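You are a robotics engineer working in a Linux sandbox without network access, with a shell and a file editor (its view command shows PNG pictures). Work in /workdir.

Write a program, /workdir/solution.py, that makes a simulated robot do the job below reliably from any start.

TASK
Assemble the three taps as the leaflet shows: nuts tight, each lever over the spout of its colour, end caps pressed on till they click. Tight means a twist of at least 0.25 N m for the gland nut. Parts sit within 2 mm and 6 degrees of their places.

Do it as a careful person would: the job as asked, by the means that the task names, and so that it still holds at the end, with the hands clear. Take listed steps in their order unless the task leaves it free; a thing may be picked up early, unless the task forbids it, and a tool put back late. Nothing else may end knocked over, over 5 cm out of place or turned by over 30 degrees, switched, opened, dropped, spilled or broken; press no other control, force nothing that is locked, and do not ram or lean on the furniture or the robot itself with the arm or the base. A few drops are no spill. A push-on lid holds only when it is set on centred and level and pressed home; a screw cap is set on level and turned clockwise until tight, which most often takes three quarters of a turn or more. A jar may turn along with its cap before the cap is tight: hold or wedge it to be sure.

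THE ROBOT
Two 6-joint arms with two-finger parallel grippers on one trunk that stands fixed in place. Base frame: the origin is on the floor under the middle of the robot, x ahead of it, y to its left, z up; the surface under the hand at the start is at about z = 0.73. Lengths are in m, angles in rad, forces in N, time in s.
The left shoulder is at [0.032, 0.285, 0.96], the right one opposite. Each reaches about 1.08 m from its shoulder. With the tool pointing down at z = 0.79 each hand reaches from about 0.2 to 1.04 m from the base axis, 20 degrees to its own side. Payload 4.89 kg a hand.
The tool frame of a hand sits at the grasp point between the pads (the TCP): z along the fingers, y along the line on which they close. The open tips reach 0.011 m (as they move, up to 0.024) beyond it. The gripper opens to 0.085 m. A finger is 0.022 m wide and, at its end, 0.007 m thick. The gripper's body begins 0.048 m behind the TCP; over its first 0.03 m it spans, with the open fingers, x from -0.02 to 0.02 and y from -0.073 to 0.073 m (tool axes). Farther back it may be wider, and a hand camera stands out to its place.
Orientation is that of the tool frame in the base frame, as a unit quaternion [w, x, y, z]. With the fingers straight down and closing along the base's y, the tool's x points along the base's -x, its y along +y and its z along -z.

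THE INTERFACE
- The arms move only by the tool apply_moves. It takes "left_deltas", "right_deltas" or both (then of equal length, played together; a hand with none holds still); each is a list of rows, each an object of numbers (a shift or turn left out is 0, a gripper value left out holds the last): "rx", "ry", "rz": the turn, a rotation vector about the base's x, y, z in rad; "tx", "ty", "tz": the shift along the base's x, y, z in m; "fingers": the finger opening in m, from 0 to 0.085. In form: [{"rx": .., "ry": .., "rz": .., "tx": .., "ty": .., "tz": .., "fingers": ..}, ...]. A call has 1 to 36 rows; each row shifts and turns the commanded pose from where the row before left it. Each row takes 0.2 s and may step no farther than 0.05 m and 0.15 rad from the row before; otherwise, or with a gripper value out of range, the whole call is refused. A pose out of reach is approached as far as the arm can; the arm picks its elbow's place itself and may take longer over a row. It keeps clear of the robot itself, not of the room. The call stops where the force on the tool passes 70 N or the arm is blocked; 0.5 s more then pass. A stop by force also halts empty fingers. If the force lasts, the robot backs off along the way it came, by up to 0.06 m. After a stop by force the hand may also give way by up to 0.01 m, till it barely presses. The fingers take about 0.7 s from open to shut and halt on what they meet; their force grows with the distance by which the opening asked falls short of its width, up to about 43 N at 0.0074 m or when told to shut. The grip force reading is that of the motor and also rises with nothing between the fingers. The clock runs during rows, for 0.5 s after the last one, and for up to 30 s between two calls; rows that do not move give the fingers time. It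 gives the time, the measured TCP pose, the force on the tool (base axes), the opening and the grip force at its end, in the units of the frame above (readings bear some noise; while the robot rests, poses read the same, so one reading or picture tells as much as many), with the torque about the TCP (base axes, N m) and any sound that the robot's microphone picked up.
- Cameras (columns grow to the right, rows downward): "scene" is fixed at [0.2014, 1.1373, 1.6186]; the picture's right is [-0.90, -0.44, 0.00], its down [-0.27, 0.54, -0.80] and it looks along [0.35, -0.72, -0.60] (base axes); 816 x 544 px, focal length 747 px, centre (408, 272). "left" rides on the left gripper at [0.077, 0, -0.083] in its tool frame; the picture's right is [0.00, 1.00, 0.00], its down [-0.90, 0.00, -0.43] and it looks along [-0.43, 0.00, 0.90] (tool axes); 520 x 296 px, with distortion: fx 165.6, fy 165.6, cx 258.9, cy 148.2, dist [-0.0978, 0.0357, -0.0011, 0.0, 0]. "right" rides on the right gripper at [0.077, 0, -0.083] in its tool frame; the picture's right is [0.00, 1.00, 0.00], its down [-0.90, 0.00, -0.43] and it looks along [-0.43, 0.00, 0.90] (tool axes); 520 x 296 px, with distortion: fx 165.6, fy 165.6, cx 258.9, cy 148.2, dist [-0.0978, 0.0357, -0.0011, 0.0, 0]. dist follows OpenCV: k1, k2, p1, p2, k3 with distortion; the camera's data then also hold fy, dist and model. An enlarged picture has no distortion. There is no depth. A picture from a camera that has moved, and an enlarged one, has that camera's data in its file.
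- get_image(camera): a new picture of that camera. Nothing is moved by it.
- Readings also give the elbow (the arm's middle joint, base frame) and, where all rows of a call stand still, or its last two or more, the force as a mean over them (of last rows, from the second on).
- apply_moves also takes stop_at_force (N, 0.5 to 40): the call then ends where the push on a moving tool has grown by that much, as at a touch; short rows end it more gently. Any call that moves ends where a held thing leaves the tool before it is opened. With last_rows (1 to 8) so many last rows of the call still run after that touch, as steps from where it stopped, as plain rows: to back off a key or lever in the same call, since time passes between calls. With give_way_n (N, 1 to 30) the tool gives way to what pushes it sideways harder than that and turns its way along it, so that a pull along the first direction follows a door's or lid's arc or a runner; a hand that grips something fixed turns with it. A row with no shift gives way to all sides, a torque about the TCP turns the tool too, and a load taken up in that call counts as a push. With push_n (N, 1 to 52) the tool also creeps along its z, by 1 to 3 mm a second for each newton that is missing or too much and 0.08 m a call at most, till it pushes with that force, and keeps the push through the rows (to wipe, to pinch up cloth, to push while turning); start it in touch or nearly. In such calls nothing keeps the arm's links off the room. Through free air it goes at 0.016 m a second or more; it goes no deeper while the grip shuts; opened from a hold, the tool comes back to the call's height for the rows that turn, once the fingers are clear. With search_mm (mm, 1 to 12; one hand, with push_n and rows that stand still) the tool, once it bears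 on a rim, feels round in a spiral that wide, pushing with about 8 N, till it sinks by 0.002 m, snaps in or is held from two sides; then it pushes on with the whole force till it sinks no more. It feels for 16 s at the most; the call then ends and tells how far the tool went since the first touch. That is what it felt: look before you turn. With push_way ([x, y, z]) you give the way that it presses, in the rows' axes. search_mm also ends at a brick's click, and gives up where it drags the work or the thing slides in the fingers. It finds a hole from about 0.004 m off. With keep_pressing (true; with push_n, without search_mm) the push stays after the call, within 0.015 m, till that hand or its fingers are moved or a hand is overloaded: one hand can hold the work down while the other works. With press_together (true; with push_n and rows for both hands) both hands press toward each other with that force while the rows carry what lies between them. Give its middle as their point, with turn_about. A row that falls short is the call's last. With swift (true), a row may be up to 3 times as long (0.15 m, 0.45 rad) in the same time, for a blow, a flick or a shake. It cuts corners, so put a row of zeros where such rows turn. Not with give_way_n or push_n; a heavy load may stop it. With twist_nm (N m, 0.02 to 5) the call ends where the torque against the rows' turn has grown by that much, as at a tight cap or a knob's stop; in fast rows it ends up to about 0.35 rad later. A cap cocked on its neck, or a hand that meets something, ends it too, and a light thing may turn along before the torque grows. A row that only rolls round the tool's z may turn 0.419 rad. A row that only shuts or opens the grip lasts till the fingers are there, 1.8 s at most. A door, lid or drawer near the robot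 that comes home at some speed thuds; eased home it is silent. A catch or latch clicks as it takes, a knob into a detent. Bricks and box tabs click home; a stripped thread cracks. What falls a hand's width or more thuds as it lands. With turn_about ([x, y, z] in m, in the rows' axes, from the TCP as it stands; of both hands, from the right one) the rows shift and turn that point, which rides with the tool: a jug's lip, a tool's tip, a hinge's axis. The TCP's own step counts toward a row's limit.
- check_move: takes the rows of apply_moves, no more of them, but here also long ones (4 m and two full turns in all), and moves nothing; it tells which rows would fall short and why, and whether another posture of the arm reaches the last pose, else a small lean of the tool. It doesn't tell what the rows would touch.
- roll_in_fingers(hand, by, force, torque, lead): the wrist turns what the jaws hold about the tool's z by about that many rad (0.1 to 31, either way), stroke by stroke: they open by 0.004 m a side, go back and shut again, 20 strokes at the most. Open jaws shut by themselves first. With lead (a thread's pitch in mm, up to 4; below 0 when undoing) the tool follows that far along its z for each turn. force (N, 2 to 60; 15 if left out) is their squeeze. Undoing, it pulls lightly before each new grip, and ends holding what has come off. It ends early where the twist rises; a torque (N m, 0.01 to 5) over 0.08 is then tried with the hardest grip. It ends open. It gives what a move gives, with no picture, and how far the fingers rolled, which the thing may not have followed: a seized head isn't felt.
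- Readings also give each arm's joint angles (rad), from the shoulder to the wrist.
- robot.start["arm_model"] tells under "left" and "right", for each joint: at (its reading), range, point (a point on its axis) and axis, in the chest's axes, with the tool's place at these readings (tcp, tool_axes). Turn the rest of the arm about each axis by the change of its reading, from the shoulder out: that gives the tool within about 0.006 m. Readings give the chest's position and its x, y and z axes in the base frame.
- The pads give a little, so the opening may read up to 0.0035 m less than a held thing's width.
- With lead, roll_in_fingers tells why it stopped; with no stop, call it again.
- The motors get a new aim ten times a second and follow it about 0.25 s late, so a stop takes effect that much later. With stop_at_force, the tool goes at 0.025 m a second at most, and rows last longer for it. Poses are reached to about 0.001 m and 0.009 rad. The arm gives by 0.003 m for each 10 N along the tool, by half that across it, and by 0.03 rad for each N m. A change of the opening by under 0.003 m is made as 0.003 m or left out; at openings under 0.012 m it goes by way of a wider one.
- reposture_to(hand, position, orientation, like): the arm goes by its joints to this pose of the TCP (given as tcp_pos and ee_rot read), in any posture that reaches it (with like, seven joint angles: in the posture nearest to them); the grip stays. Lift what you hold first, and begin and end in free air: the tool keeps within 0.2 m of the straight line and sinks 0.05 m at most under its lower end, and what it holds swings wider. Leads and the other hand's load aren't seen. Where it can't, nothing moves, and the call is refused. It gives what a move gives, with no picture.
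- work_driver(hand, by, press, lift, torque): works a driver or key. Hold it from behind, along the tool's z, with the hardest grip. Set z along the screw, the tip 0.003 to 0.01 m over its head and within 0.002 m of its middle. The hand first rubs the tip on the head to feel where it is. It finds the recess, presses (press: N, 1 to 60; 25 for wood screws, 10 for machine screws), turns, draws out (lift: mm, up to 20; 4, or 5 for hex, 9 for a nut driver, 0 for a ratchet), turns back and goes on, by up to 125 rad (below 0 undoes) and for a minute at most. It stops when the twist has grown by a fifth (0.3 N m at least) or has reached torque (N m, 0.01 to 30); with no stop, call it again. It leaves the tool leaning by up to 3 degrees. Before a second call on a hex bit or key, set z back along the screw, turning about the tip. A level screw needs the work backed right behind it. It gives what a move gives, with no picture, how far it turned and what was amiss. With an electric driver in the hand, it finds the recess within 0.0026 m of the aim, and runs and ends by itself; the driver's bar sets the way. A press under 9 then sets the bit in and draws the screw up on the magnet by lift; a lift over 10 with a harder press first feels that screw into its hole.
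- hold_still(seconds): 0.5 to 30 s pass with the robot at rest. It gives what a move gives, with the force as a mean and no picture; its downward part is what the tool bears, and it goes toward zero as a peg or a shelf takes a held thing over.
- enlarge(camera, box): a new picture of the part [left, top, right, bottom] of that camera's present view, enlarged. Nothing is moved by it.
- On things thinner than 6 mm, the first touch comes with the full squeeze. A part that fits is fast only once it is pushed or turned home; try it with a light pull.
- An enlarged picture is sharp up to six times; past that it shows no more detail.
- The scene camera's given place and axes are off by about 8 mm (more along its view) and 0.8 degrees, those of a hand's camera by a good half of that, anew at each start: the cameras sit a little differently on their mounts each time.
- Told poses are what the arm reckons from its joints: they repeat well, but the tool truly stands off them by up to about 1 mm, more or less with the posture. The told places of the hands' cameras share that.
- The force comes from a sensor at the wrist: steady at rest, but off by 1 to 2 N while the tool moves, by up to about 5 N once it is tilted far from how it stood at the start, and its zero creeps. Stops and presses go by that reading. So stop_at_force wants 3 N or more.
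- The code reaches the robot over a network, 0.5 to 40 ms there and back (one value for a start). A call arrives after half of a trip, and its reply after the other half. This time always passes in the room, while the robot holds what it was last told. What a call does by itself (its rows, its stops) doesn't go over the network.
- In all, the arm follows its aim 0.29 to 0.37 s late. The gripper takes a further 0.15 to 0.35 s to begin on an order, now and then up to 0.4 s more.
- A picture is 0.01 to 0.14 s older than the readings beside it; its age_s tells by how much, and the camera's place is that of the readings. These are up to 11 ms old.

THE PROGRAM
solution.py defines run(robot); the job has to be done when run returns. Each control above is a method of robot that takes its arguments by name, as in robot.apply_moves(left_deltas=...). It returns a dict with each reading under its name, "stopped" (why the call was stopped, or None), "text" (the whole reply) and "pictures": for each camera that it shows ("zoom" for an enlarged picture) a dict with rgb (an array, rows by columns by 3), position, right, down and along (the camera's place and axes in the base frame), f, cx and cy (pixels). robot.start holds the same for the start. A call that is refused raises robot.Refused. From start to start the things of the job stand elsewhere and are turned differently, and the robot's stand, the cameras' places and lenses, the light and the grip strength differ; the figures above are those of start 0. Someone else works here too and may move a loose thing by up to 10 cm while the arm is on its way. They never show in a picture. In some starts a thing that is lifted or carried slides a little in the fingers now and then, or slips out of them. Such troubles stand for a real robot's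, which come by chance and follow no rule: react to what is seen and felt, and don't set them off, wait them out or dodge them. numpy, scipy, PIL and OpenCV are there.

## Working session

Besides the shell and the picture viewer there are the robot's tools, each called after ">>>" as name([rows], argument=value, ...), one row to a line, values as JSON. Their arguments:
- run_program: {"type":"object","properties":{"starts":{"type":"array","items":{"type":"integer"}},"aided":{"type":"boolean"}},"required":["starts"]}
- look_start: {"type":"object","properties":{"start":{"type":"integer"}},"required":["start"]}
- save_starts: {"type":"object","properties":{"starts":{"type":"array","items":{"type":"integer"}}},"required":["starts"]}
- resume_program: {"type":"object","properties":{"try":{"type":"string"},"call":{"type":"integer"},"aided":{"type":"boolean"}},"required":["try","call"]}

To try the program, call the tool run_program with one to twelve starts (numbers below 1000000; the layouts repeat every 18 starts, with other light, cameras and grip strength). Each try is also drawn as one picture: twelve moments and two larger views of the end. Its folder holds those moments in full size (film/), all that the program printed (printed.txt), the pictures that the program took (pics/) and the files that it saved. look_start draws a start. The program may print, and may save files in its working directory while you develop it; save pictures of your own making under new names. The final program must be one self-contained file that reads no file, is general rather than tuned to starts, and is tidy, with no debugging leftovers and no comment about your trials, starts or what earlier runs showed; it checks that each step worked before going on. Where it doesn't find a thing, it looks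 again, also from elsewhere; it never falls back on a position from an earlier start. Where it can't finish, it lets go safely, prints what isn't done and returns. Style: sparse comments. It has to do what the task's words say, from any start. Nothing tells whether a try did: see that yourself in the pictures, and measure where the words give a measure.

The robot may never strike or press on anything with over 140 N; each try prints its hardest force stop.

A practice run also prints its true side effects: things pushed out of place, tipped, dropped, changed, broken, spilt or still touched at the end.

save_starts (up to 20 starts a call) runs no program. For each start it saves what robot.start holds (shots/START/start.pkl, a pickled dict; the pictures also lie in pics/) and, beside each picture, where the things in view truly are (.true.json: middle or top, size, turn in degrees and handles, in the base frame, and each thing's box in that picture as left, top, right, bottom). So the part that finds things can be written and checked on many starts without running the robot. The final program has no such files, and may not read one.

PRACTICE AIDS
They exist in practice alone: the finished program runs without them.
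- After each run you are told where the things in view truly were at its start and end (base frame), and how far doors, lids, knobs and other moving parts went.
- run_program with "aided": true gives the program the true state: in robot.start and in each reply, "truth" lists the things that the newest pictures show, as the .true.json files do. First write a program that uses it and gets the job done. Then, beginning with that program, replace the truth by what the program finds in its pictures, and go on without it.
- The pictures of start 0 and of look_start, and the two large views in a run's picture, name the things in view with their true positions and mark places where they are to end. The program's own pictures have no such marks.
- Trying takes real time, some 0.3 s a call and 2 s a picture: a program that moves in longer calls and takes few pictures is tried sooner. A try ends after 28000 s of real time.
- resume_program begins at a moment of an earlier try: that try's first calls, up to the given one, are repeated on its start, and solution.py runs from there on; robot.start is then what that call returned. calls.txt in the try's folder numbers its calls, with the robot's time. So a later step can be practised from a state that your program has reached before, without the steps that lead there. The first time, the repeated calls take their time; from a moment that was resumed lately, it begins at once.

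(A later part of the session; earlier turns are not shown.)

```bash
cd /workdir && cat src/35_parts.py
```

```text
# ---------------------------------------------------------------- the parts

TABLE, MAT_TOP, PLATE_TOP, RIM_TOP = 0.730, 0.7375, 0.7497, 0.8253
PITCH = 0.095
FLIP = turn([math.pi, 0, 0])
ON_SIDE = turn([0, math.pi / 2, 0])
LOOSELY = [0.02, 0.02, 0.003, 0.15, 0.15, 0.2]


def leanings(*angles):
    return [np.eye(3)] + [turn(angle * DEG * along(k * 45 * DEG)) for angle in angles for k in range(8)]


def headings(axes, count, span=2 * math.pi):
    return [spin(k * span / count) @ axes for k in range(count)]


class Kind:
    """A sort of part, measured in mm.

    width and waist: where the pads hold it; seat: its foot's height over the rim once it is fitted;
    usual: the agreement of a good fit; face: points that show its colour;
    rests and upsets: the common ways for it to lie, and the further ones after a fall.
    """

    def __init__(self, name, shape, width, waist, seat, usual, face, rests=None, upsets=None):
        self.name, self.shape, self.usual, self.keyed = name, shape, usual, rests is not None
        self.width, self.waist, self.seat, self.face = width * MM, np.array(waist) * MM, seat * MM, np.array(face) * MM
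        self.rests = leanings(25) if rests is None else rests
        self.upsets = [FLIP] + headings(ON_SIDE, 48) if upsets is None else upsets
        self.height = shape.points[:, 2].max()
        self.girth = max(self.width, 2 * shape.tubes[:, 1].max(initial=0))
        self.middle = (shape.points.min(0) + shape.points.max(0)) / 2
        self.size = np.linalg.norm(shape.points - self.middle, axis=1).max()

    def lying(self, axes, point):
        """The pose in which it touches a floor through the point, with its middle over that."""
        return pose(point - axes @ self.middle * [1, 1, 0] - (self.shape.points @ axes[2]).min() * UP, axes)

    def hold(self, T):
        """The width between the pads and the point midway between them, for a pose T in the tool's axes."""
        if self.shape is LEVER and abs(T[1, 1]) > 0.7:
            return 0.0655, np.array([0, -0.01935, self.waist.mean()])
        return self.width, self.waist.mean() * UP


KINDS = CARTRIDGES, RINGS, NUTS, COLLARS, LEVERS, CAPS = (
    Kind("cartridge", CARTRIDGE, 15.8, (28.5, 50), -27.3, 0.52, [(0, 0, z) for z in range(44, 64, 3)],
         headings(np.eye(3), 4, math.pi) + headings(turn([0, 92 * DEG, 0]) @ spin(60 * DEG), 48), []),
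    Kind("sealing ring", RING, 28.5, (0, 7.5), 0, 0.74, arc(12, 7.6), upsets=headings(ON_SIDE, 24, math.pi)),
    Kind("gland nut", NUT, 43, (1, 19), -7, 0.8, arc(15, 19.8)),
    Kind("collar", COLLAR, 38, (0, 8), 12.5, 0.7, arc(11.7, 11)),
    Kind("lever", LEVER, 27, (0, 13), 24.7, 0.78, [(x, y, 4) for x in (-5.5, 0, 5.5) for y in range(-45, 10, 5)],
         headings(np.eye(3), 48), headings(ON_SIDE, 48)),
    Kind("end cap", CAP, 19.4, (0, 9), 38.5, 0.9, arc(4, 10.8)))
STACKS = list(itertools.accumulate(KINDS, lambda stack, kind: stack.under(kind.shape, kind.seat), initial=HOUSING))


class Part:
    """A loose part as the views show it."""

    def __init__(self, kind, T, views):
        self.kind, self.T = kind, T
        self.score = agreement(kind.shape, T, views) / kind.usual
        rolling = self.sideways and not kind.keyed
        face = colours(views, self.core() + 0.45 * kind.width * UP if rolling else carry(T, kind.face))
        around = colours(views, self.middle + arc(kind.size / MM + 6, 0) * MM)
        self.tint = tint(np.median(face, 0))
        self.shade = np.median(face.max(1)) / np.median(around.max(1))
        self.mottle = np.percentile(np.abs(tint(face) - self.tint).sum(1), 60)
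        self.warmth = max(np.percentile(warmth(face), [20, 80]), key=abs)

    @property
    def middle(self):
        return carry(self.T, self.kind.middle)

    @property
    def tilt(self):
        return between(self.T[:3, 2], UP)

    @property
    def sideways(self):
        return abs(self.T[2, 2]) < 0.5

    @property
    def colour(self):
        return "orange" if self.warmth > 0.19 else "blue" if self.warmth < -0.17 else "white"

    def looks_right(self):
        brass, green, sure = brassy(self.tint), greenish(self.tint, 0.06), self.score > 0.85
        if self.kind is LEVERS:
            return (self.mottle < 0.15 or sure) and not green
        if self.kind in (CARTRIDGES, NUTS):
            return brass
        if self.kind is COLLARS and sure or self.kind is CAPS and self.sideways and self.score > 0.75:
            return not brass  # chrome may mirror the mat
        return not brass and not green and (self.kind is not RINGS or self.shade < 0.8)

    def core(self):
        ends = [[0, 0, 0.007], [0, -0.045, 0.007]] if self.kind is LEVERS else [[0, 0, 0], [0, 0, self.kind.height]]
        return carry(self.T, np.linspace(*ends, 8))

    def shown_by(self, views):
        core = self.core()
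        return [view for view in views
                if view.shows(view.pixel(core), 45).all() and unhidden(core, view.eye, view.hiders).all()]

    def overlaps(self, other):
        gaps = np.linalg.norm(self.core()[:, None, :2] - other.core()[:, :2], axis=2)
        return gaps.min() < 0.35 * (self.kind.girth + other.kind.girth)


def colours(views, points):
    return np.vstack([view.sample(view.pixel(points)[None])[0] for view in views]) + 2


def shine(view, middle):
    """How much brighter the top of a cap on its side is than all round it."""
    top = np.percentile(colours([view], middle + np.vstack([arc(r, 6) for r in (1, 3, 5, 7)]) * MM).max(1), 95)
    return (top - np.percentile(colours([view], middle + arc(19, -6) * MM).max(1), 85)) / (top + 10)


def tint(colour):
    """The shares of red, green and blue."""
    return colour / colour.sum(-1, keepdims=True)


def warmth(colour):
    return tint(colour) @ [1, 0, -1]


def greenish(colour, by=0.045):
    return tint(colour)[..., 1] - tint(colour)[..., ::2].max(-1) > by


def brassy(colour):
    return (warmth(colour) > 0.1) & (tint(colour) @ [0, 1, -1] > 0.06)


# ---------------------------------------------------------------- searching from above

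STEP = 1.4 * MM


def stencil(shape, T):
    """The shape's edges from above, in layers: the height and the kernel of each."""
    points, ways = shape.edges(T, 0.35 * UP)
    flat = np.linalg.norm(ways[:, :2], axis=1) > 0.7
    points, ways = points[flat], ways[flat]
    weights = doubled(ways[:, 1::-1] * [1, -1] / np.linalg.norm(ways[:, :2], axis=1)[:, None]) / len(points)
    layer = (points[:, 2].max() - points[:, 2]) // (0.016 if np.ptp(points[:, 2]) > 0.04 else 1)
    half = math.ceil(np.abs(points[:, :2]).max() / STEP) + 1
    layers = []
    for inside in (layer == k for k in set(layer)):
        kernel = np.zeros((2 * half + 1,) * 2, np.complex64)
        np.add.at(kernel, tuple(np.rint(points[inside, 1::-1].T / STEP).astype(int) + half), weights[inside])
        layers.append((points[inside, 2].mean(), np.dstack([kernel.real, -kernel.imag])))
    return T, layers


@functools.cache
def stencils(kind):
    return [stencil(kind.shape, kind.lying(axes, np.zeros(3))) for axes in kind.rests]


class Plan:
    """A view redrawn as if from straight above."""

    def __init__(self, view):
        self.view, self.fields = view, {}
        corners = view.on_level(view.size * np.array([[0, 0], [1, 0], [0, 1], [1, 1]]), MAT_TOP)[:, :2]
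        middle = view.on_level(view.size / 2, MAT_TOP)[:2]
        corners = np.clip(corners, middle - 0.3, middle + 0.3)
        self.grid = np.dstack(np.meshgrid(*(np.arange(a, b, STEP) for a, b in zip(corners.min(0), corners.max(0)))))

    def image(self, z):
        uv = self.view.pixel(np.dstack([self.grid, np.full(self.grid.shape[:2], z)]))
        return self.view.sample(uv), self.view.shows(uv)

    def field(self, z):
        level = round(z / 0.004)
        if level not in self.fields:
            image, valid = self.image(level * 0.004)
            field = edge_field(image, valid) * valid
            self.fields[level] = np.dstack([field.real, field.imag])
        return self.fields[level]

    def green(self):
        """The points that the mat covers."""
        image, valid = self.image(MAT_TOP)
        mask = (valid & greenish(cv2.blur(image, (3, 3)) + 4)).astype(np.uint8)
        mask = cv2.morphologyEx(mask, cv2.MORPH_OPEN, np.ones((13, 13)))
        _, labels, stats, _ = cv2.connectedComponentsWithStats(mask)
        return self.grid[(mask > 0) & (stats[labels, cv2.CC_STAT_AREA] > 0.15 * mask.sum())]

    def patches(self, mask, least, most, allowed):
        """The middles of the mask's compact patches, for a range of areas in square mm."""
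        _, _, stats, middles = cv2.connectedComponentsWithStats(mask.astype(np.uint8))
        areas, lengths = stats[:, cv2.CC_STAT_AREA] * (STEP / MM) ** 2, stats[:, 2:4].max(1) * STEP / MM
        fitting = (areas > least) & (areas < most) & (lengths ** 2 < 6 * areas)
        cells = [(round(v), round(u)) for u, v in middles[fitting]]
        return [self.grid[cell] for cell in cells if allowed[cell]]

    def spindles(self, floor, allowed):
        """Poses of standing cartridges, one under each small patch of brass."""
        image, valid = self.image(floor + 0.054)
        mask = valid & brassy(cv2.blur(image, (3, 3)) + 2)
        return [pose([*place, floor]) for place in self.patches(mask, 80, 900, allowed)]

    def strays(self, kind, floor, allowed):
        """Places where something of the kind's size stands out from the floor, as no shadow or straight edge does."""
        image, valid = self.image(floor + 0.016)
        usual = cv2.medianBlur(np.clip(image, 0, 255).astype(np.uint8), 4 * round(kind.size / STEP) + 1) + 0.1
        change = (image - usual) / (np.maximum(image, usual).max(2, keepdims=True) + 10)
        mask = (change.max(2) > 0.2) | (change.min(2) < np.where(greenish(usual), -0.2, -0.5))
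        mask = brassy(image + 2) if kind in (CARTRIDGES, NUTS) else mask & ~greenish(image + 2)
        mask &= valid & (cv2.erode(allowed.astype(np.uint8), np.ones((5, 5))) > 0)
        return [np.r_[place, floor] for place in self.patches(mask, 50, 3.4 * (kind.size / MM) ** 2, allowed)]

    def peaks(self, patterns, floor, count, allowed=True):
        """The likeliest poses of a shape that lies on the floor as one of the stencils shows it."""
        best, which = np.full(self.grid.shape[:2], -1, np.float32), np.zeros(self.grid.shape[:2], int)
        for index, (_, layers) in enumerate(patterns if np.any(allowed) else []):
            heat = 0
            for height, kernel in layers:
                padded = cv2.copyMakeBorder(self.field(floor + height), *[len(kernel) // 2] * 4, cv2.BORDER_CONSTANT)
                heat = heat + cv2.matchTemplate(padded, kernel, cv2.TM_CCORR)
            which[heat > best] = index
            best = np.maximum(best, heat)
        found, best = [], best * allowed
        while len(found) < count and best.max() > 0.17:
            at = np.unravel_index(best.argmax(), best.shape)
            found.append(shifted(patterns[which[at]][0], np.r_[self.grid[at], floor]))
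            cv2.circle(best, (int(at[1]), int(at[0])), round(0.016 / STEP), -1, -1)
        return found


class Mat:
    """The mat's rectangle, whose x axis runs across it away from the robot, and the bar on it."""

    def __init__(self, points):
        self.bar = None
        self.fit(points)

    def fit(self, points):
        centre, _, angle = cv2.minAreaRect(points.astype(np.float32))
        self.T = pose([*centre, MAT_TOP], spin(wrapped(angle * DEG, math.pi / 2)))
        self.half = np.abs((points - centre) @ self.T[:2, :2]).max(0)

    def local(self, points):
        return (points[..., :2] - self.T[:2, 3]) @ self.T[:2, :2]

    def beyond(self, points):
        """How far the points lie outside the mat."""
        return (np.abs(self.local(points)) - self.half).max(-1)

    def floor(self, points):
        level = np.where(self.beyond(points) < 0.002, MAT_TOP, TABLE)
        if self.bar is not None:
            local = (points[..., :2] - self.bar[:2, 3]) @ self.bar[:2, :2]
            level = np.where(((local > PLATE[:2, 0]) & (local < PLATE[:2, 1])).all(-1), PLATE_TOP, level)
        return level

    def steps(self, point, radius):
        """The edges of the mat and the plate off which a part here may hang: the way over each and the level beyond."""
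        slabs = [(self.T, self.half, TABLE)]
        if self.bar is not None:
            slabs.append((self.bar @ pose(PLATE.mean(1)), np.ptp(PLATE[:2], axis=1) / 2, MAT_TOP))
        for T, half, below in slabs:
            local = carry(inverse(T), point)[:2]
            beyond = np.abs(local) - half
            for axis in np.flatnonzero((beyond > -0.008) & (beyond.max() < radius + 0.004)):
                yield T[:3, axis] * np.sign(local[axis]), below

    def rests(self, kind, T):
        """The poses like T in which a part can lie there: level, or sloping off an edge."""
        middle = carry(T, kind.middle)
        if abs(T[2, 2]) > 0.5:
            T = turned(T, aligning(T[:3, 2], UP * np.sign(T[2, 2])), middle)
        poses = [kind.lying(T[:3, :3], np.r_[middle[:2], self.floor(middle)])]
        for outward, floor in self.steps(middle, kind.size) if kind is not CARTRIDGES or T[2, 2] < 0.5 else []:
            for slope in (9, 16, 23, 30):
                poses.append(kind.lying(turn(np.cross(UP, outward) * slope * DEG) @ T[:3, :3], np.r_[middle[:2], floor]))
        return poses


def turnings(kind, T, flips=True):
    """The pose, and those that look much like it from above."""
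    middle = carry(T, kind.middle)
    if kind is CARTRIDGES:
        return [T @ pose(axes=axes) for axes in headings(np.eye(3), 12, math.pi)]
    if kind is CAPS and abs(T[2, 2]) < 0.5:
        return [turned(T, axes, middle) for axes in headings(np.eye(3), 24)]
    if flips and kind not in (RINGS, LEVERS) or abs(T[2, 2]) < 0.5:
        return [T, turned(T, turn(math.pi * T[:3, 1]), middle)]
    return [T]


def spot(view, bench):
    """The parts still needed that the view may show, and for each kind that fell, the places where something lies."""
    plan, parts, strays = Plan(view), [], []
    for kind in filter(bench.needed, KINDS):
        fallen = kind in bench.fallen
        for floor in [MAT_TOP - 0.002] + [PLATE_TOP] * fallen:
            allowed = bench.vacant(plan.grid, floor, kind.height, view.eye)
            peaks = plan.peaks(stencils(kind), floor, 8, allowed)
            for peak in peaks + (plan.spindles(floor, allowed) if kind is CARTRIDGES else []):
                if Part(kind, peak, [view]).looks_right():
                    guesses = [rest for T in turnings(kind, peak, fallen) for rest in bench.mat.rests(kind, T)]
                    play = [0.01, 0.01, 0.002, 0.02, 0.02, 0.1] if peak[2, 2] > 0.5 else [0.004] * 3 + [0.05] * 3
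                    parts.append(Part(kind, locate(kind.shape, guesses, [view], 5 * MM, play, 2)[0], [view]))
            for place in plan.strays(kind, floor, allowed) if fallen else []:
                strays.append((kind, place))
                if kind is CAPS:
                    parts.append(Part(kind, kind.lying(ON_SIDE, place), [view]))
                    parts[-1].score = 0.54 + 0.4 * shine(view, parts[-1].middle)
    return [part for part in parts if part.score > 0.6 and bench.allows(part)], strays


def fit_fallen(kind, place, views, mat):
    """The best fit among all the ways for a part to lie near the place, also propped up on something."""
    def best(ways, middle, reach):
        guesses = [kind.lying(axes, np.r_[middle[:2], mat.floor(middle)]) for axes in ways]
        return locate(kind.shape, guesses, views, reach, LOOSELY, 6)

    T, score = best(kind.rests + kind.upsets, place, 0.02)
    rolls = [rolled[:3, :3] for rolled in turnings(kind, T, False)[::3]] if kind is CARTRIDGES else [T[:3, :3]]
    propped = best([lean @ axes for axes in rolls for lean in leanings(12, 24)], carry(T, kind.middle), 0.008)
    return propped if propped[1] > score + 0.02 else (T, score)


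def measure(part, views, bench):
    """The part as these close views show it, or None if they do not."""
    kind = part.kind
    guesses = [rest for T in turnings(kind, part.T) for rest in bench.mat.rests(kind, T)]
    if part.sideways and kind is not CAPS:
        guesses += [turned(T, spin(side * angle), part.middle) for T in guesses[::3 if kind is CARTRIDGES else 1]
                    for side in SIGNS for angle in (0.1, 0.2, 0.4)]
    if kind is not CARTRIDGES:
        guesses += [turned(guesses[0], axes, part.middle) for axes in leanings(15)[1:]]
    T, score = locate(kind.shape, guesses + [part.T], views, 0.014, LOOSELY, 6)
    if kind in bench.fallen and score < 0.85 * kind.usual:
        other, other_score = fit_fallen(kind, part.middle, views, bench.mat)
        T = other if other_score > score + 0.03 else T
    if abs(T[2, 2]) > math.cos(4 * DEG):
        level = turned(T, aligning(T[:3, 2], UP * np.sign(T[2, 2])), carry(T, kind.middle))
        T = refine(kind.shape, level, views, [0.02, 0.02, 0.003, 1e-4, 1e-4, 0.2], level)
    seen = Part(kind, T, views)
    expected = part.score > 0.8 and apart(seen.middle, part.middle) < 0.002
    least = 0.45 if expected or kind is CAPS and seen.sideways else 0.58
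    agreed = min(agreement(kind.shape, T, [view]) for view in views) > 0.78 * least * kind.usual
    return seen if agreed and seen.score > least and bench.allows(seen) else None


def centred(kind, T):
    """A part's pose in the tool's axes, once the pads have drawn it square between them."""
    waist = carry(T, kind.hold(T)[1])
    T = turned(T, aligning(T[:3, 2], T[:3, 2] * [1, 0, 1]), waist)
    if kind is LEVERS:
        across = T[:3, np.abs(T[1, :2]).argmax()]
        T = turned(T, aligning(across, across * [0, 1, 0]), waist)
    elif not kind.keyed:
        T = pose(T[:3, 3], frame(np.array([0.0, 1.0, 0.0]), T[:3, 2]))
    return shifted(T, [0, -waist[1], 0])


def measure_held(kind, held, opening, view):
    """The held part's pose in the tool's axes and its agreement; it may have slid or swung since."""
    shape, tool = oval_ring(opening) if kind is RINGS else kind.shape, view.tool
    play = [0.01, 0.01, 0.0008, 0.02, 0.02, 0.05]
    fits = [locate(shape, [tool @ held], [view], reach, play) for reach in (0, 0.002, 0.008)]
    T, score = max(fits, key=lambda fit: fit[1])
    waist = carry(held, kind.hold(held)[1])
    others = [tool @ shifted(turned(held, turn([0, swing * DEG, 0]), waist), slip * MM * UP)
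              for swing in (0, 5, -5, 10, -10, 17, -17, 26, -26) for slip in (0, 2.5, -2.5, 5, 8)]
    other, other_score = locate(shape, others[1:], [view], 0.012, play, 6)
    if other_score > score + 0.04:
        T, score = other, other_score
    return inverse(tool) @ T, score


def rough_mat(picture):
    """The mat as the scene camera shows it."""
    plan = Plan(View(picture, np.zeros(6)))
    plan.grid = np.dstack(np.meshgrid(np.arange(0.3, 1.25, STEP), np.arange(-0.95, 0.95, STEP)))
    return Mat(plan.green())
```

```bash
cd /workdir && cat src/50_bench.py
```

```text
# ---------------------------------------------------------------- what is known of the bench

def sheet(xs, ys, z):
    return np.array([(x, y, z) for x in xs for y in ys])


BAR_TOPS = np.vstack([sheet(*(np.linspace(*span, 2 + int(np.ptp(span) / 0.01)) for span in block[:2]), block[2, 1])
                      for block in BAR.blocks])
BAND = sheet((-0.003, 0, 0.003), (-0.031, -0.034, -0.037), -0.040)
LEAFLET_WIDTH, LEAFLET_GAP, LEAFLET_SLOPE = 0.44, 0.026, 63 * DEG
ON_TRIAL = 0.74
TILTS = UPRIGHT, SIDEWAYS, UPTURNED = 0, math.pi / 2, math.pi


class Room:
    """The free space among the things on the bench."""

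    def __init__(self, bench, but=None):
        self.mat = bench.mat
        parts = [part for part in bench.parts if part is not but and bench.needed(part.kind)
                 and (part.score > 0.75 or part in bench.loose(part.kind))]
        clouds = [bench.leaflet()] + [carry(part.T, part.kind.shape.points[::3]) for part in parts]
        if bench.taps:
            clouds.append(carry(bench.bar, BAR_TOPS))
            clouds += [carry(tap, STACKS[stage].points[::3]) for tap, stage in zip(bench.taps, bench.stages)]
        self.cloud = np.vstack(clouds)

    def around(self, tool, boxes):
        """The least distance from the boxes to any thing."""
        points = carry(inverse(tool), self.cloud)
        points = points[np.abs(points[:, :2]).max(1) < 0.16, None]
        gaps = np.maximum(np.maximum(boxes[..., 0] - points, points - boxes[..., 1]), 0)
        return math.sqrt((gaps ** 2).sum(2).min(initial=0.06 ** 2))

    def under(self, tool, boxes):
        """The least height of the boxes over the mat or the table."""
        corners = carry(tool, [corner for box in boxes for corner in itertools.product(*box)])
        return (corners[:, 2] - self.mat.floor(corners)).min()

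    def clearance(self, tool, boxes):
        return min(self.around(tool, boxes), self.under(tool, boxes))


class Bench:
    def __init__(self, mat):
        self.mat, self.parts, self.fallen = mat, [], set()
        self.doubted, self.failed_grasps = [], []
        self.leaflet_span = (-0.7, 0.7)
        self.taps, self.stages, self.colours = [], [0, 0, 0], []

    @property
    def bar(self):
        return self.mat.bar

    def set_taps(self, places):
        axes = spin(heading(places[2] - places[0]))
        self.taps = [pose(place, axes) for place in places]
        self.mat.bar = pose(np.mean(places, 0), axes)

    def leaflet(self):
        rise = np.array([math.cos(LEAFLET_SLOPE), 0, math.sin(LEAFLET_SLOPE)])
        foot = sheet([self.mat.half[0] + LEAFLET_GAP], np.arange(*self.leaflet_span, 0.015), TABLE - MAT_TOP)
        return carry(self.mat.T, np.vstack([foot + length * rise for length in np.arange(0, 0.33, 0.015)]))

    def survey_floor(self, views):
        """Measures the mat, and where the leaflet's foot runs behind it."""
        plans = [Plan(view) for view in views]
        self.mat.fit(np.vstack([plan.green() for plan in plans]))
        bins = np.arange(-0.8, 0.8, 0.01)
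        edge = np.zeros(len(bins) + 1)
        for plan in plans:
            local = self.mat.local(plan.grid)
            strip = np.abs(local[..., 0] - self.mat.half[0] - 0.055) < 0.038
            strength = cv2.blur(plan.field(TABLE)[..., 0], (1, 9))
            np.maximum.at(edge, np.digitize(local[strip][:, 1], bins), strength[strip])
        width = round(LEAFLET_WIDTH / 0.01)
        first = bins[np.convolve(edge[1:], np.ones(width), "valid").argmax()]
        self.leaflet_span = (first - 0.01, first + LEAFLET_WIDTH + 0.02)

    def hides(self, point, eye):
        return not unhidden(point[None], eye, [(BAR, self.bar)])[0]

    def allows(self, part):
        return part.looks_right() and not self.hides(part.middle, part.middle + UP)

    def vacant(self, grid, floor, height, eye):
        """Where on the grid a loose part could lie on this floor, with its top in sight."""
        x, y = np.moveaxis(self.mat.local(grid), -1, 0)
        behind = (x > self.mat.half[0] + LEAFLET_GAP + 0.01) & (y > self.leaflet_span[0]) & (y < self.leaflet_span[1])
        free = ~behind & (np.abs(self.mat.floor(grid) - floor) < 0.007)
        for tap in self.taps:
            free &= np.linalg.norm(grid - tap[:2, 3], axis=2) > 0.025
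        tops = np.c_[grid[free], np.full(free.sum(), floor + height)]
        stacks = [(STACKS[stage], tap) for stage, tap in zip(self.stages, self.taps)]
        free[free] = unhidden(tops, eye, [(BAR, self.bar), *stacks])
        return free

    def explain(self, strays, sure, views):
        """The fallen parts that those places may hold which none of the sure parts takes up."""
        parts, tried = [], []
        for kind, place in strays:
            taken = any(apart(point, place) < 0.6 * part.kind.girth for part in sure for point in part.core())
            if not taken and not any(kind is other and apart(place, near) < 0.012 for other, near in tried):
                tried.append((kind, place))
                showing = [view for view in views if view.shows(view.pixel(place), kind.size * view.scale(place))
                           and not self.hides(place + 0.01 * UP, view.eye)]
                if showing:
                    showing = sorted(showing, key=lambda view: apart(view.eye, place))[:3]
                    parts.append(Part(kind, fit_fallen(kind, place, showing, self.mat)[0], showing))
        return list(filter(self.allows, parts))

    def note_parts(self, views):
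        """Takes in the parts that the views show; of those they no longer show, the well-seen ones stay on trial."""
        def rank(part):  # the hole in a larger part passes for an end cap
            return part.score > 0.85 and part.kind is not CAPS, part.score

        found, strays = (sum(lists, []) for lists in zip(*(spot(view, self) for view in views), ([], [])))
        found += self.explain(strays, [part for part in found if rank(part)[0]], views)
        for part in found:
            part.score -= 0.15 * sum(other.kind is part.kind and other.overlaps(part) for other in self.doubted)
            if part.kind is CARTRIDGES and part.tilt < 45 * DEG and part.score > 0.8:
                part.score += 0.15  # seen aslant, a standing one also passes for a lying one
        for part in self.parts:
            if part.shown_by(views):
                part.score = ON_TRIAL if part.score >= ON_TRIAL and part.tilt < 45 * DEG else 0
        candidates = [part for part in found + self.parts if part.score > 0.55 and self.needed(part.kind)]
        self.parts = []
        for part in sorted(candidates, key=rank, reverse=True):
            if not any(part.overlaps(other) for other in self.parts):
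                self.parts.append(part)

    def needed(self, kind):
        return sum(stage <= KINDS.index(kind) for stage in self.stages)

    def loose(self, kind, colour=None, spare=0):
        """The parts of this kind, as many as are still needed, that were seen best."""
        parts = [part for part in self.parts if part.kind is kind and colour in (None, part.colour)]
        return sorted(parts, key=lambda part: -part.score)[:spare + (1 if colour else self.needed(kind))]

    def find_bar(self, views):
        """Looks for three taps in a row."""
        sightings = {stage: [] for stage in self.stages}
        for stage, seen in sightings.items():
            stack = STACKS[stage]
            patterns = [stencil(stack, pose(axes=axes)) for axes in headings(np.eye(3), 24 if stage > 4 else 8)]
            for view in views:
                for peak in Plan(view).peaks(patterns, RIM_TOP, 4):
                    T, score = locate(stack, [peak], [view], 4 * MM, [0.01, 0.01, 0.001, 0.001, 0.001, 0.1])
                    if score > 0.3:
                        seen.append((T[:3, 3], score))
        rows = []
        for (a, a_score), (c, c_score) in itertools.product(*(sightings[stage] for stage in self.stages[::2])):
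            if abs(apart(a, c) - 2 * PITCH) < 0.02 and (not self.colours or (c - a) @ self.bar[:3, 0] > 0):
                rows += [(a_score + b_score + c_score, np.array([a, b, c]))
                         for b, b_score in sightings[self.stages[1]] if apart(b, (a + c) / 2) < 0.018]
        if rows:
            self.set_taps(max(rows, key=lambda row: row[0])[1])
        return bool(rows)

    def read_colours(self, views):
        """Finds the coloured bands, which also tell on which side of the bar the spouts are."""
        row = np.array([tap[:3, 3] for tap in self.taps])
        sides = [(self.bands(places, views), places) for places in (row, row[::-1])]
        bands, places = max(sides, key=lambda side: np.ptp(side[0]))
        if np.diff(np.sort(bands)).min() < 0.1:
            raise Missing("the spouts' colours are not to be seen")
        self.colours = [("blue", "white", "orange")[rank] for rank in bands.argsort().argsort()]
        self.set_taps(places)

    def bands(self, places, views):
        """How warm in colour the band on each spout is."""
        axes, values = spin(heading(places[2] - places[0])), []
        for place in places:
            tap = pose(place, axes)
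            points, seen = carry(tap, BAND), []
            for view in views:
                if (view.shows(view.pixel(points)) & unhidden(points, view.eye, [(HOUSING, tap)])).all():
                    seen.append(np.median(warmth(colours([view], points))))
            values.append(np.median(seen or [0]))
        return np.array(values)


# ---------------------------------------------------------------- grasps and places

Grasp = namedtuple("Grasp", "tool opening pitch cost")


class Load(namedtuple("Load", "kind T")):
    @property
    def width(self):
        return self.kind.hold(self.T)[0]


def pad_cover(kind, T, tool):
    """How long a stretch of the part's waist lies between the pads."""
    held = inverse(tool) @ T
    width, waist = kind.hold(held)
    x, _, z = carry(held, waist * [1, 1, 0] + np.arange(*kind.waist, 0.25 * MM)[:, None] * UP).T
    return 0.25 * MM * np.sum((np.abs(x) < 0.0105) & (z < tip_reach(width)))


def fouled(kind, T, tool):
    """Whether the pads would also close on a stretch of the part that is wider than its waist."""
    held = inverse(tool) @ T
    width, _ = kind.hold(held)
    x, y, z = carry(held, kind.shape.points).T
    return ((np.abs(x) < 0.013) & (z < tip_reach(width) + MM) & (np.abs(y) > width / 2 + 0.002)).any()


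def grasp_pose(part, axes, pitch, offset, mat):
    """The tool as deep over the part's waist as the floor and the part's shoulder allow."""
    kind = part.kind
    width, waist = kind.hold(axes.T @ part.T[:3, :3])
    half = np.ptp(kind.waist) / 2
    cos, sin = abs(math.cos(pitch)), abs(math.sin(pitch))
    depth = (half - 1.7 * MM) * cos + 0.008 * sin
    if kind is CARTRIDGES:
        depth = min(depth, (half - 0.011 * sin) / max(cos, 0.1))
    tips = pose(carry(part.T, waist) + axes @ [offset, 0, depth], axes)
    if pitch or part.tilt < 3 * DEG:
        ys = np.array([0, 0.007, 0.014]) + width / 2
        corners = carry(tips, sheet(np.linspace(-0.011, 0.011, 9), np.r_[ys, -ys], 0))
        lack = (mat.floor(corners) + 1.3 * MM - corners[:, 2]).max()
        tips = tips @ pose(max(lack, 0) / axes[2, 2] * UP)
    return tips @ pose(-tip_reach(width) * UP)


def grasps(arm, part, bench, square=False):
    """Ways for the arm to take the part, the best first; `square` ones come along the part's axis."""
    kind, axis = part.kind, part.T[:3, 2]
    if kind is LEVERS:
        closings = [side * way for way in part.T[:3, :2 - square].T for side in SIGNS]
    elif abs(axis[2]) > math.cos(3 * DEG):
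        closings = [np.cross(axis, along(angle)) for angle in np.radians(np.arange(0, 360, 15))]
    else:
        closings = [side * turn(axis * swivel * DEG) @ np.cross(axis, UP) for side in SIGNS for swivel in (0, 18, -18)]
    pitches = [0] if square else np.radians(np.arange(-180, 180, 9))
    room, options = Room(bench, part), []
    for closing, pitch in itertools.product(closings, pitches):
        axes = frame(closing, -axis) @ turn([0, pitch, 0])
        if between(axes[:, 2], -UP) > 56 * DEG:
            continue
        for offset in (0, -0.005, 0.005, -0.0075, 0.0075) if pitch or bench.mat.beyond(part.middle) > -0.015 else (0,):
            tool = grasp_pose(part, axes, pitch, offset, bench.mat)
            cover = pad_cover(kind, part.T, tool)
            if cover > 3.2 * MM and not fouled(kind, part.T, tool):
                corners = carry(inverse(part.T) @ tool, sheet((-0.011, 0.011), (0,), tip_reach(kind.width)))
                overhang = max(0, -corners[:, 2].min()) * (abs(pitch) < 60 * DEG)
                cost = abs(pitch) + 0.1 * arm.askew(tool) + 3 * abs(axes[2, 1]) + 20 * abs(offset) + 50 * overhang
                cost += 0.2 * sum(np.allclose(tool, failed, atol=0.08) for failed in bench.failed_grasps)
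                options.append((cost + 150 * max(0, 5.5 * MM - cover), tool, pitch))
    ranked = []
    for cost, tool, pitch in options:
        width, _ = kind.hold(inverse(tool) @ part.T)
        for play in (0.013, 0.007):
            boxes = hand(width + play)
            gap = room.around(tool, boxes)
            if gap > 0.001 and room.under(tool, boxes[3:]) > 0.008:
                cost += 50 * max(0, 0.008 - gap) + 50 * (0.013 - play) + 0.5 * bench.hides(part.middle, arm.eye(tool))
                ranked.append(Grasp(tool, width + play, pitch, cost + 0.2 * (width > kind.width)))
                break
    for grasp in sorted(ranked, key=lambda grasp: grasp.cost):
        if arm.reaches(grasp.tool, above(grasp, part)):
            yield grasp


def above(grasp, part):
    """The pose on the way in at which the fingertips are still clear of the part."""
    nearest = carry(inverse(grasp.tool) @ part.T, part.kind.shape.points)[:, 2].min()
    return grasp.tool @ pose((nearest - 0.024 - 0.022) * UP)


def entry(kind):
    """The height over the rim from which the part's foot is lowered by feel."""
    return 0.005 if kind is CARTRIDGES else 0.050


def home(kind):
    """The height over the rim under which the part's foot has arrived, but for screwing or pressing."""
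    return kind.seat + {NUTS: 0.008, CAPS: 0.004}.get(kind, 0.0028)


def fittings(arm, load, tap):
    """Poses of the tool that hold the part at the entry to the tap, the handiest first."""
    count = {LEVERS: 1, CARTRIDGES: 2}.get(load.kind, 12)
    tools = [tap @ pose(entry(load.kind) * UP, axes) @ inverse(load.T) for axes in headings(np.eye(3), count)]
    return filter(arm.reaches, sorted(tools, key=arm.askew))


def free_spots(bench, worker, kind, near, but=None):
    """Places on the mat or just before it, with room round them and in the worker's easy reach; the best first."""
    mat, cloud = bench.mat, Room(bench, but).cloud
    xs, ys = (np.arange(0.05 - half, half - 0.045, 0.02) for half in mat.half)
    spots = carry(mat.T, np.r_[sheet(xs, ys, 0), sheet(-mat.half[0] - [0.06, 0.09], ys, TABLE - MAT_TOP)])
    room = KDTree(cloud[:, :2]).query(spots[:, :2])[0] - kind.size
    distance = np.linalg.norm((spots - worker.base)[:, :2], axis=1)
    cost = np.linalg.norm((spots - near)[:, :2], axis=1) + 0.5 * (mat.beyond(spots) > 0)
    cost += 6 * np.maximum(0.08 - room, 0) + np.maximum(distance - 0.72, 0)
    usable = (room > 0.025) & (distance > 0.42) & (distance < 0.84)
    return spots[usable][cost[usable].argsort()]


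def placings(arm, load, spot, bench, worker, tilt):
    """Poses of the tool that set the part down there; if sideways, with its top toward the worker."""
    kind, room = load.kind, Room(bench)
    outward, flat = worker.outward(spot), tilt != SIDEWAYS
    if flat:
        turns = [frame(along(arm.outward(spot) + angle * DEG), math.cos(tilt) * UP)
                 for angle in (90, -90, 60, 120, -60, -120, 30, 150, -30, -150, 0, 180)]
    else:
        turns = [frame(side * along(outward + angle + math.pi / 2), -along(outward + angle))
                 for angle in (0, 0.5, -0.5) for side in SIGNS]
    tools = []
    for relief in (0, 0.3, 0.55) if flat and kind is not CARTRIDGES else (0,):  # a flat part falls level by itself
        some = []
        for axes in turns:
            axes = axes @ frame(load.T[1, :3], UP).T
            axes = turn(relief * turn_vector(aligning(axes @ load.T[2, :3], -UP))) @ axes
            some.append(kind.lying(axes, spot) @ inverse(load.T))
        tools += sorted(some, key=arm.askew)
    boxes = hand(load.width + 0.013)
    for tool in tools:
        tool = shifted(tool, max(0, -room.under(tool, hand(load.width)[:1])) * UP)
        fits = room.around(tool, boxes) > 0.01 and room.under(tool, boxes[3:]) > 0.008
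        if fits and between(tool[:3, 2], -UP) < 60 * DEG and arm.reaches(tool, shifted(tool, 0.03 * UP)):
            yield tool


def drags(arm, part, spots, bench):
    """Ways to draw a part out of a tight corner with the shut fingertips on its top: the touch and the last pose."""
    room, heights = Room(bench, part), carry(part.T, part.kind.shape.points)[:, 2]
    walls = KDTree(room.cloud[room.cloud[:, 2] > heights.min() + 0.006, :2])
    middle, shares = np.r_[part.middle[:2], heights.max()], np.linspace(0, 1, 8)[:, None]
    rim = middle + arc(0.3 * part.kind.width / MM, 0) * MM
    contact = rim[walls.query(rim[:, :2])[0].argmax()]
    tools = []
    for lean, axes in itertools.product(leanings(17, 30, 43), headings(downward(0), 12)):
        axes = lean @ axes
        lowest = np.r_[-np.sign(axes[2, :2].round(1)) * [0.011, 0.007], tip_reach(0)]
        tools.append(pose(contact - axes @ lowest, axes))
    tools = [tool for tool in tools if room.around(tool, hand(0)) > 0.003]
    tools.sort(key=lambda tool: between(tool[:3, 2], -UP) + 0.2 * arm.askew(tool))

    def rubbing(shift):
        return np.maximum(part.kind.size + 0.005 - walls.query((middle + shares * shift)[:, :2])[0], 0).sum()

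    shifts = [min(apart(spot, middle), 0.1) * along(heading(spot - middle)) for spot in spots[:40]]
    for shift, tool in itertools.product(sorted(shifts, key=rubbing)[:6], tools):
        course = [shifted(tool, step) for step in shares * shift] + [tool @ pose(-back * UP) for back in (0.025, 0.05)]
        if all(room.around(T, hand(0)) > 0.003 for T in course) and arm.reaches(*course):
            yield Grasp(tool, 0, 0, 0), shifted(tool, shift)
```

```bash
cd /workdir && sed -n 1,340p src/60_job.py
```

```text
# ---------------------------------------------------------------- the job

TWISTS = (0.4, 0.4, 0.4, 0.4, 0.34, 0.34, 0.3, 0.3)  # the later ones are for pads that slip on the nut
RING_SQUEEZE = 0.025
LEVER_PLAY = 10 * DEG
ATTEMPTS = 14
CORNERS = np.array([(-1, -1), (1, -1), (1, 1), (-1, 1)])
CALIBRATION_POSES = (  # facing, lean, ahead, aside, height
    (0, 0, 0.05, 0, 0.10), (1.3, 0, 0.02, 0, 0.09), (2.6, 0, 0.04, 0, 0.09), (0.6, 0, 0, 0.09, 0.12),
    (0, 0, 0.03, 0, 0.22), (-0.6, 0, 0, -0.09, 0.12), (-1.3, 0, 0.02, 0, 0.09), (-2.6, 0, 0.04, 0, 0.09),
    (0, -0.4, 0, 0, 0.12), (0, 0.5, -0.04, 0, 0.12))

Errand = namedtuple("Errand", "arm grasp release tilt")


class Job:
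    """The worker is the arm nearer to the bar; the helper passes it what lies beyond its reach."""

    def __init__(self, robot):
        readings = dict(robot.start)
        self.troubles = (Trouble, robot.Refused, ValueError)
        self.bench = Bench(rough_mat(robot.start["pictures"]["scene"]))
        self.arms = [Arm(robot, readings, side, self.bench.mat) for side in ("left", "right")]
        self.worker, self.helper = self.arms
        self.surveys = 0

    # ------------------------------------------------------------ getting about

    def park(self, arm):
        """Draws the hand back along its lane, and then aside, close to the robot."""
        if not arm.parked:
            self.travel(arm, arm.gate, alone=False)
            arm.go(arm.rest)
            arm.parked = True

    def travel(self, arm, goal, opening=None, alone=True):
        """Takes the hand to the goal, over whatever stands between."""
        if alone:
            self.park(self.arms[arm is self.arms[0]])
        if arm.parked:
            arm.go(arm.gate)
            arm.parked = False
        room, start = Room(self.bench), arm.tool
        boxes = arm.bulk(max(arm.opening, opening or 0))
        best = None
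        for rise in (None, 0, 0.02, 0.04, 0.07, 0.1, 0.14, 0.18):
            route = [goal]
            if rise is not None:
                level = max(start[2, 3], goal[2, 3]) + rise
                route = [arm.within_reach(shifted(T, (level - T[2, 3]) * UP)) for T in (start, goal)] + route
            elif apart(start[:3, 3], goal[:3, 3]) > 0.12 and min(start[2, 3], goal[2, 3]) < RIM_TOP + 0.06:
                continue
            margin = min(room.clearance(T, boxes) for T in arm.course(route, 0.015)[len(route) // 2])
            if best is None or margin > best[0] + MM:
                best = margin, route
            if margin > 0.018:
                break
        arm.follow(best[1], opening)

    def carry_low(self, arm, goal):
        """Brings the held part as near to the goal as it gets close over the bench, whence it would not fall far."""
        room, boxes = Room(self.bench), arm.bulk(arm.opening)
        start = arm.within_reach(shifted(arm.tool, max(0, 0.04 - room.under(arm.tool, boxes)) * UP))
        end = shifted(goal, (start - goal)[2, 3] * UP)
        length = apart(start[:3, 3], end[:3, 3])
        for short in np.arange(0.06, length - 0.04, 0.025):
            route = [start, shifted(end, (start - end)[:3, 3] * short / length)]
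            if arm.reaches(*route) and all(room.clearance(T, boxes) > 0.017 for T in arm.course(route, 0.015)[1]):
                arm.follow(route)
                break

    def free(self, arm, tool, gap=0.012):
        return Room(self.bench).clearance(tool, arm.bulk(arm.opening)) > gap and arm.reaches(tool)

    def look(self, arm, point, radius):
        view = arm.look(point, radius)
        if self.bench.taps:
            view.hiders.append((BAR, self.bench.bar))
        return view

    # ------------------------------------------------------------ looking round

    def overlook(self, points, arms, attempt=0):
        """Pictures from well above these points, each by the nearest of the arms; each attempt faces another way."""
        views = []
        for arm in arms[::-1]:
            for point in points:
                if arm is not min(arms, key=lambda other: apart(other.base, point)):
                    continue
                facing = 0.4 * arm.outward(point) + (0, 0.7, -0.7)[attempt % 3]
                ideal = pose([*point[:2] + 0.04 * along(facing)[:2], TABLE + 0.25], downward(facing))
                shifts = [[0, aside, 0] - back * along(arm.outward(point))
                          for back in np.arange(0, 0.3, 0.02) for aside in (0, 0.05, -0.05, 0.1, -0.1)]
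                nearby = (shifted(ideal, shift) for shift in sorted(shifts, key=np.linalg.norm))
                tool = next((T for T in nearby if self.free(arm, T, 0.05)), None)
                if tool is not None:
                    self.travel(arm, tool, None if arm.load else 0.085)
                    views.append(self.look(arm, point, 0.125))
        return views

    def tiles(self, margin):
        mat = self.bench.mat
        across, lengthwise = mat.half + [-0.02, 0.02] + margin
        columns = np.linspace(-lengthwise, lengthwise, 2 + int(2 * lengthwise / 0.25))
        rows = np.linspace(-across, across + 0.02, 2 + int(2 * across / 0.2))
        return carry(mat.T, [(x, y, 0) for k, y in enumerate(columns) for x in rows[::(-1) ** k]])

    def calibrate(self, arm, marks):
        """Corrects the camera's mount by marks, (shape, pose) each, seen from all round; gives their places."""
        fit = MountFit(marks, arm.mount)
        middle = fit.places.mean(0)
        for facing, lean, ahead, aside, height in CALIBRATION_POSES:
            facing += arm.outward(middle)
            place = middle + spin(facing) @ [ahead, aside, height]
            place[2] = max(place[2], TABLE + 0.13)
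            tool = arm.within_reach(pose(place, downward(facing, lean)))
            if self.free(arm, tool, 0.025):
                self.travel(arm, tool)
                fit.add([(index, arm.look(place, 0.04)) for index, place in enumerate(fit.places)
                         if arm.sees(arm.tool, place, 0.02)])
        if not fit.holds():
            raise Missing(f"the {arm.side} camera could not be checked")
        arm.mount[:], arm.calibrated = fit.mount, True
        return fit.places

    def survey(self):
        """Finds the bar, the mat, the leaflet and the parts; later surveys look wider."""
        bench, attempt = self.bench, self.surveys
        self.surveys += 1
        views = self.overlook(self.tiles(min(0.06 * attempt, 0.12)), self.arms, attempt)
        if not self.worker.calibrated:
            if not bench.find_bar(views):
                raise Missing("the bar is not to be seen")
            self.worker, self.helper = sorted(
                self.arms, key=lambda arm: max(apart(arm.base, tap[:3, 3]) for tap in bench.taps))
            bench.set_taps(self.calibrate(self.worker, [(HOUSING, tap) for tap in bench.taps]))
        if not bench.colours:
            bench.read_colours(self.overlook([tap[:3, 3] for tap in bench.taps], [self.worker], attempt))
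        if not self.helper.calibrated:
            bench.survey_floor(views)
            bench.note_parts([view for view in views if view.mount is self.helper.mount])
            marks = [part for part in bench.parts if not part.kind.keyed and part.score > 0.75 and part.tilt < 3 * DEG
                     and abs(bench.mat.beyond(part.middle)) > 0.025]
            for part in sorted(marks, key=lambda part: abs(apart(self.helper.base, part.middle) - 0.6))[:3]:
                with contextlib.suppress(Missing):
                    self.calibrate(self.helper, [(part.kind.shape, bench.mat.rests(part.kind, part.T)[0])])
                    break
        for view in views:
            view.remount(view.mount)
        bench.survey_floor(views)
        bench.note_parts(views)

    def search(self, point, attempt):
        """Looks again for parts round this point."""
        arms = [self.worker] if apart(self.worker.base, point) < 0.9 else self.arms
        spots = [np.r_[point[:2] + corner * [0.07, 0.05], MAT_TOP] for corner in CORNERS]
        self.bench.note_parts(self.overlook(spots, arms, attempt))

    def two_views(self, arm, point, radius, last, opening=None):
        """Close pictures of the point from one side, and then from the pose `last`."""
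        asides = (shifted(last, spin(facing_of(last)) @ [ahead, aside, up]) for up in (0.01, 0.04, 0.08)
                  for ahead, aside in ((0.06, 0), (0.03, 0.06), (0.03, -0.06), (0, 0.07), (0, -0.07)))
        asides = (T for T in asides if arm.sees(T, point, 0.01) and not self.bench.hides(point, arm.eye(T)))
        views = []
        for tool in [*itertools.islice((T for T in asides if self.free(arm, T, 0.02)), 1), last]:
            self.travel(arm, tool, opening)
            views.append(self.look(arm, point, radius))
        return views

    def inspect(self, arm, part, grasp):
        """Measures the part, ending over it."""
        views = self.two_views(arm, part.middle, part.kind.size + 0.018, above(grasp, part), grasp.opening)
        seen = measure(part, views, self.bench)
        self.bench.parts.remove(part)
        if seen is None:
            self.bench.doubted.append(part)
            raise Missing(f"the {part.kind.name} is not where it was", part.middle)
        self.bench.parts.append(seen)
        return seen

    def sight_tap(self, index, tool):
        """Measures the tap's place from near this pose of the tool, past what the hand holds."""
        arm, bench = self.worker, self.bench
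        stack, tap = STACKS[bench.stages[index]], bench.taps[index]
        top = tap[:3, 3] + 0.015 * UP * (bench.stages[index] > 0)

        def in_sight(T):
            points, _ = stack.edges(tap, arm.eye(T))
            return arm.sees(T, top, 0.015) * np.mean(unhidden(points, arm.eye(T), arm.hiders(T)))

        poses = [arm.within_reach(shifted(tool, spin(facing_of(tool)) @ [ahead, aside, up])) for up in (0.04, 0.07)
                 for ahead, aside in ((0, 0), (0.035, 0), (0.065, 0), (0.02, 0.05), (0.02, -0.05))]
        clear = [T for T in poses if self.free(arm, T)]
        self.travel(arm, max(clear, key=lambda T: min(in_sight(T), 0.85), default=poses[0]))
        T, score = locate(stack, [tap], [self.look(arm, top, 0.04)], 0.012, [0.02, 0.02, 0.0003, 0.001, 0.001, 0.03])
        if score < 0.33:
            return False
        moved = (T - tap)[:3, 3] * [1, 1, 0]
        bench.taps[index] = shifted(tap, moved)
        return np.linalg.norm(moved) < 0.004

    def find_bar_again(self):
        bench = self.bench
        for spread in (0.08, 0.15):
            near = carry(bench.bar, [(*corner * spread, MAT_TOP - RIM_TOP) for corner in CORNERS])
            if bench.find_bar(self.overlook(near, [self.worker])):
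                return
        raise Trouble("the bar is not where it was")

    def on_tap(self, index, views):
        """The tap's next part, if the views show it there and no longer show what it covers."""
        tap, stage = self.bench.taps[index], self.bench.stages[index]
        kind, stack = KINDS[stage], STACKS[stage]
        below, _ = locate(stack, [tap], views, 0.003, [0.002, 0.002, 0.001, 0.001, 0.001, 0.05])
        for view in views:
            view.hiders.append((stack, tap))
        play = [0.001, 0.001, 0.004, 0.03, 0.03, 0.1]
        guesses = [tap @ pose(height * UP) for height in np.arange(kind.seat, entry(kind), 0.004)]
        low, high = (Part(kind, locate(kind.shape, some, views, 0.005, play)[0], views)
                     for some in (guesses[:1], guesses[1:]))
        part = high if high.score > low.score + 0.05 else low
        for view in views:
            view.hiders.pop()
        there = part.score > 0.6 and apart(part.T[:3, 3], tap[:3, 3]) < 0.005
        return part if there and showing_through(stack, below, views, (kind.shape, part.T)) < 0.38 else None

    def examine_tap(self, index):
        arm, tap = self.worker, self.bench.taps[index]
        kind = KINDS[self.bench.stages[index]]
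        top = carry(tap, (kind.seat + kind.height) * UP)
        tool = arm.within_reach(pose(tap[:3, 3] + 0.105 * UP, downward(arm.outward(top))))
        return self.on_tap(index, self.two_views(arm, top, kind.size + 0.025, tool, 0.07))

    # ------------------------------------------------------------ taking and setting down

    def pick(self, arm, part, grasp, rise=0.012):
        kind, hover = part.kind, above(grasp, part)
        self.travel(arm, hover, grasp.opening)
        self.bench.failed_grasps.append(grasp.tool)
        if abs(arm.opening - grasp.opening) > 0.003:
            arm.grip(grasp.opening)
        if arm.go(grasp.tool, stride=0.004, stop_at_force=5):
            arm.go(arm.tool @ pose(-MM * UP))
        if pad_cover(kind, part.T, arm.tool) > 2 * MM:
            arm.grip(RING_SQUEEZE if kind is RINGS else 0)
            arm.load = Load(kind, centred(kind, inverse(arm.tool) @ part.T))
        self.bench.parts = [other for other in self.bench.parts if other is not part]
        if not arm.holds():
            self.let_go(arm, grasp.opening, hover)
            raise Missing(f"the {kind.name} was missed", part.middle)
        if arm.go(shifted(arm.tool, rise * UP), stride=0.005, stop_at_force=12) and arm.holds():
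            self.let_go(arm, grasp.opening, hover)
            raise Missing(f"the {kind.name} is caught", part.middle)
        if arm.holds() and hover[2, 3] > arm.tool[2, 3]:
            arm.go(arm.within_reach(shifted(hover, 0.005 * UP)), stride=0.015)
        self.check_load(arm)
        self.bench.failed_grasps.clear()

    def let_go(self, arm, opening, then):
        arm.grip(opening)
        arm.load = None
        arm.go(arm.within_reach(then), stride=0.02)

    def check_load(self, arm):
        """Measures how the part sits between the fingers."""
        kind, held = arm.load
        if arm.holds():
            view = arm.look(carry(arm.tool @ held, kind.middle), kind.size + 0.014)
            view.hiders = view.hiders[:1]
            T, score = measure_held(kind, held, arm.opening, view)
            if score > 0.45 * kind.usual:
                arm.load = Load(kind, T)
                return
        raise Trouble(f"the {kind.name} is not in the hand as it was")

    def placing(self, arm, load, spots, tilt):
        """Where the arm can set the part down so that the worker can go on with it."""
        spots = [spot for spot in spots if apart(arm.base, spot) < 0.9]
        spots = spots[:10:2] + spots[10::2 + len(spots) // 10]
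        return next((tool for spot in spots for tool in placings(arm, load, spot, self.bench, self.worker, tilt)), None)

    def set_down(self, arm, tool):
        kind, before = arm.load
        self.travel(arm, shifted(tool, 0.03 * UP))
        self.check_load(arm)
        arm.go(shifted(tool @ before @ inverse(arm.load.T), 0.008 * UP), stride=0.01)
        arm.touch(-0.016 * UP, 4)
        T = arm.tool @ arm.load.T
        self.let_go(arm, arm.load.width + 0.013, arm.tool @ pose(-(0.03 + 0.5 * kind.height) * UP))
        part = Part(kind, self.bench.mat.rests(kind, T)[0], [arm.look(carry(T, kind.middle), kind.size + 0.02)])
        part.score = max(part.score, 1.0)
        self.bench.parts.append(part)
        if part.tilt > 45 * DEG:
            self.bench.fallen.add(kind)
        return part

    def unload(self, arm):
        """Sets down by feel whatever the fingers still hold; tells where to look for it."""
        kind, held = arm.load
        self.bench.fallen.add(kind)
        arm.call("hold_still", seconds=1)
        if arm.grips():
            arm.go(arm.within_reach(shifted(arm.tool, max(0, RIM_TOP + 0.14 - arm.tool[2, 3]) * UP)), stride=0.01)
            spots = free_spots(self.bench, self.worker, kind, arm.tool[:3, 3])
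            tool = self.placing(arm, arm.load, spots, UPRIGHT)
            if tool is None:
                spot = min(spots[:100], key=lambda spot: max(apart(arm.base, spot), 0.8))
                tool = pose(spot + 0.03 * UP, downward(arm.outward(spot)))
                tool = shifted(tool, np.linalg.norm(held[:3, 3]) * UP)
            with contextlib.suppress(Trouble):
                self.travel(arm, arm.within_reach(shifted(tool, 0.045 * UP)))
                arm.touch(-0.1 * UP, 4)
        place = arm.tool[:3, 3]
        self.let_go(arm, max(arm.opening, arm.load.width) + 0.013, arm.tool @ pose(-0.06 * UP))
        return place

    def plan(self, part, index):
        """How to take the part; one that cannot go straight to the tap is first set down nearer, or righted."""
        def load(grasp):
            return Load(part.kind, inverse(grasp.tool) @ part.T)

        if part.tilt < 45 * DEG:
            tap = self.bench.taps[index]
            direct = [(grasp.cost + 0.2 * self.worker.askew(tool), grasp)
                      for grasp in itertools.islice(grasps(self.worker, part, self.bench, square=True), 6)
                      for tool in itertools.islice(fittings(self.worker, load(grasp), tap), 1)]
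            if direct:
                return Errand(self.worker, min(direct, key=lambda option: option[0])[1], None, UPRIGHT)
        choices = [(arm, grasp) for arm in (self.worker, self.helper) if apart(arm.base, part.middle) < 1.12
                   for grasp in itertools.islice(grasps(arm, part, self.bench), 30)]
        choices.sort(key=lambda choice: choice[1].cost)
        spots = free_spots(self.bench, self.worker, part.kind, part.middle, part)
        for tilt, (arm, grasp) in itertools.product(TILTS, choices):
            if tilt < part.tilt + 45 * DEG and abs(tilt - abs(grasp.pitch)) < 56 * DEG:
                tool = self.placing(arm, load(grasp), spots, tilt)
                if tool is not None:
                    return Errand(arm, grasp, tool, tilt)
        if part.score > 0.78 and self.bench.mat.floor(part.middle) == PLATE_TOP:
```

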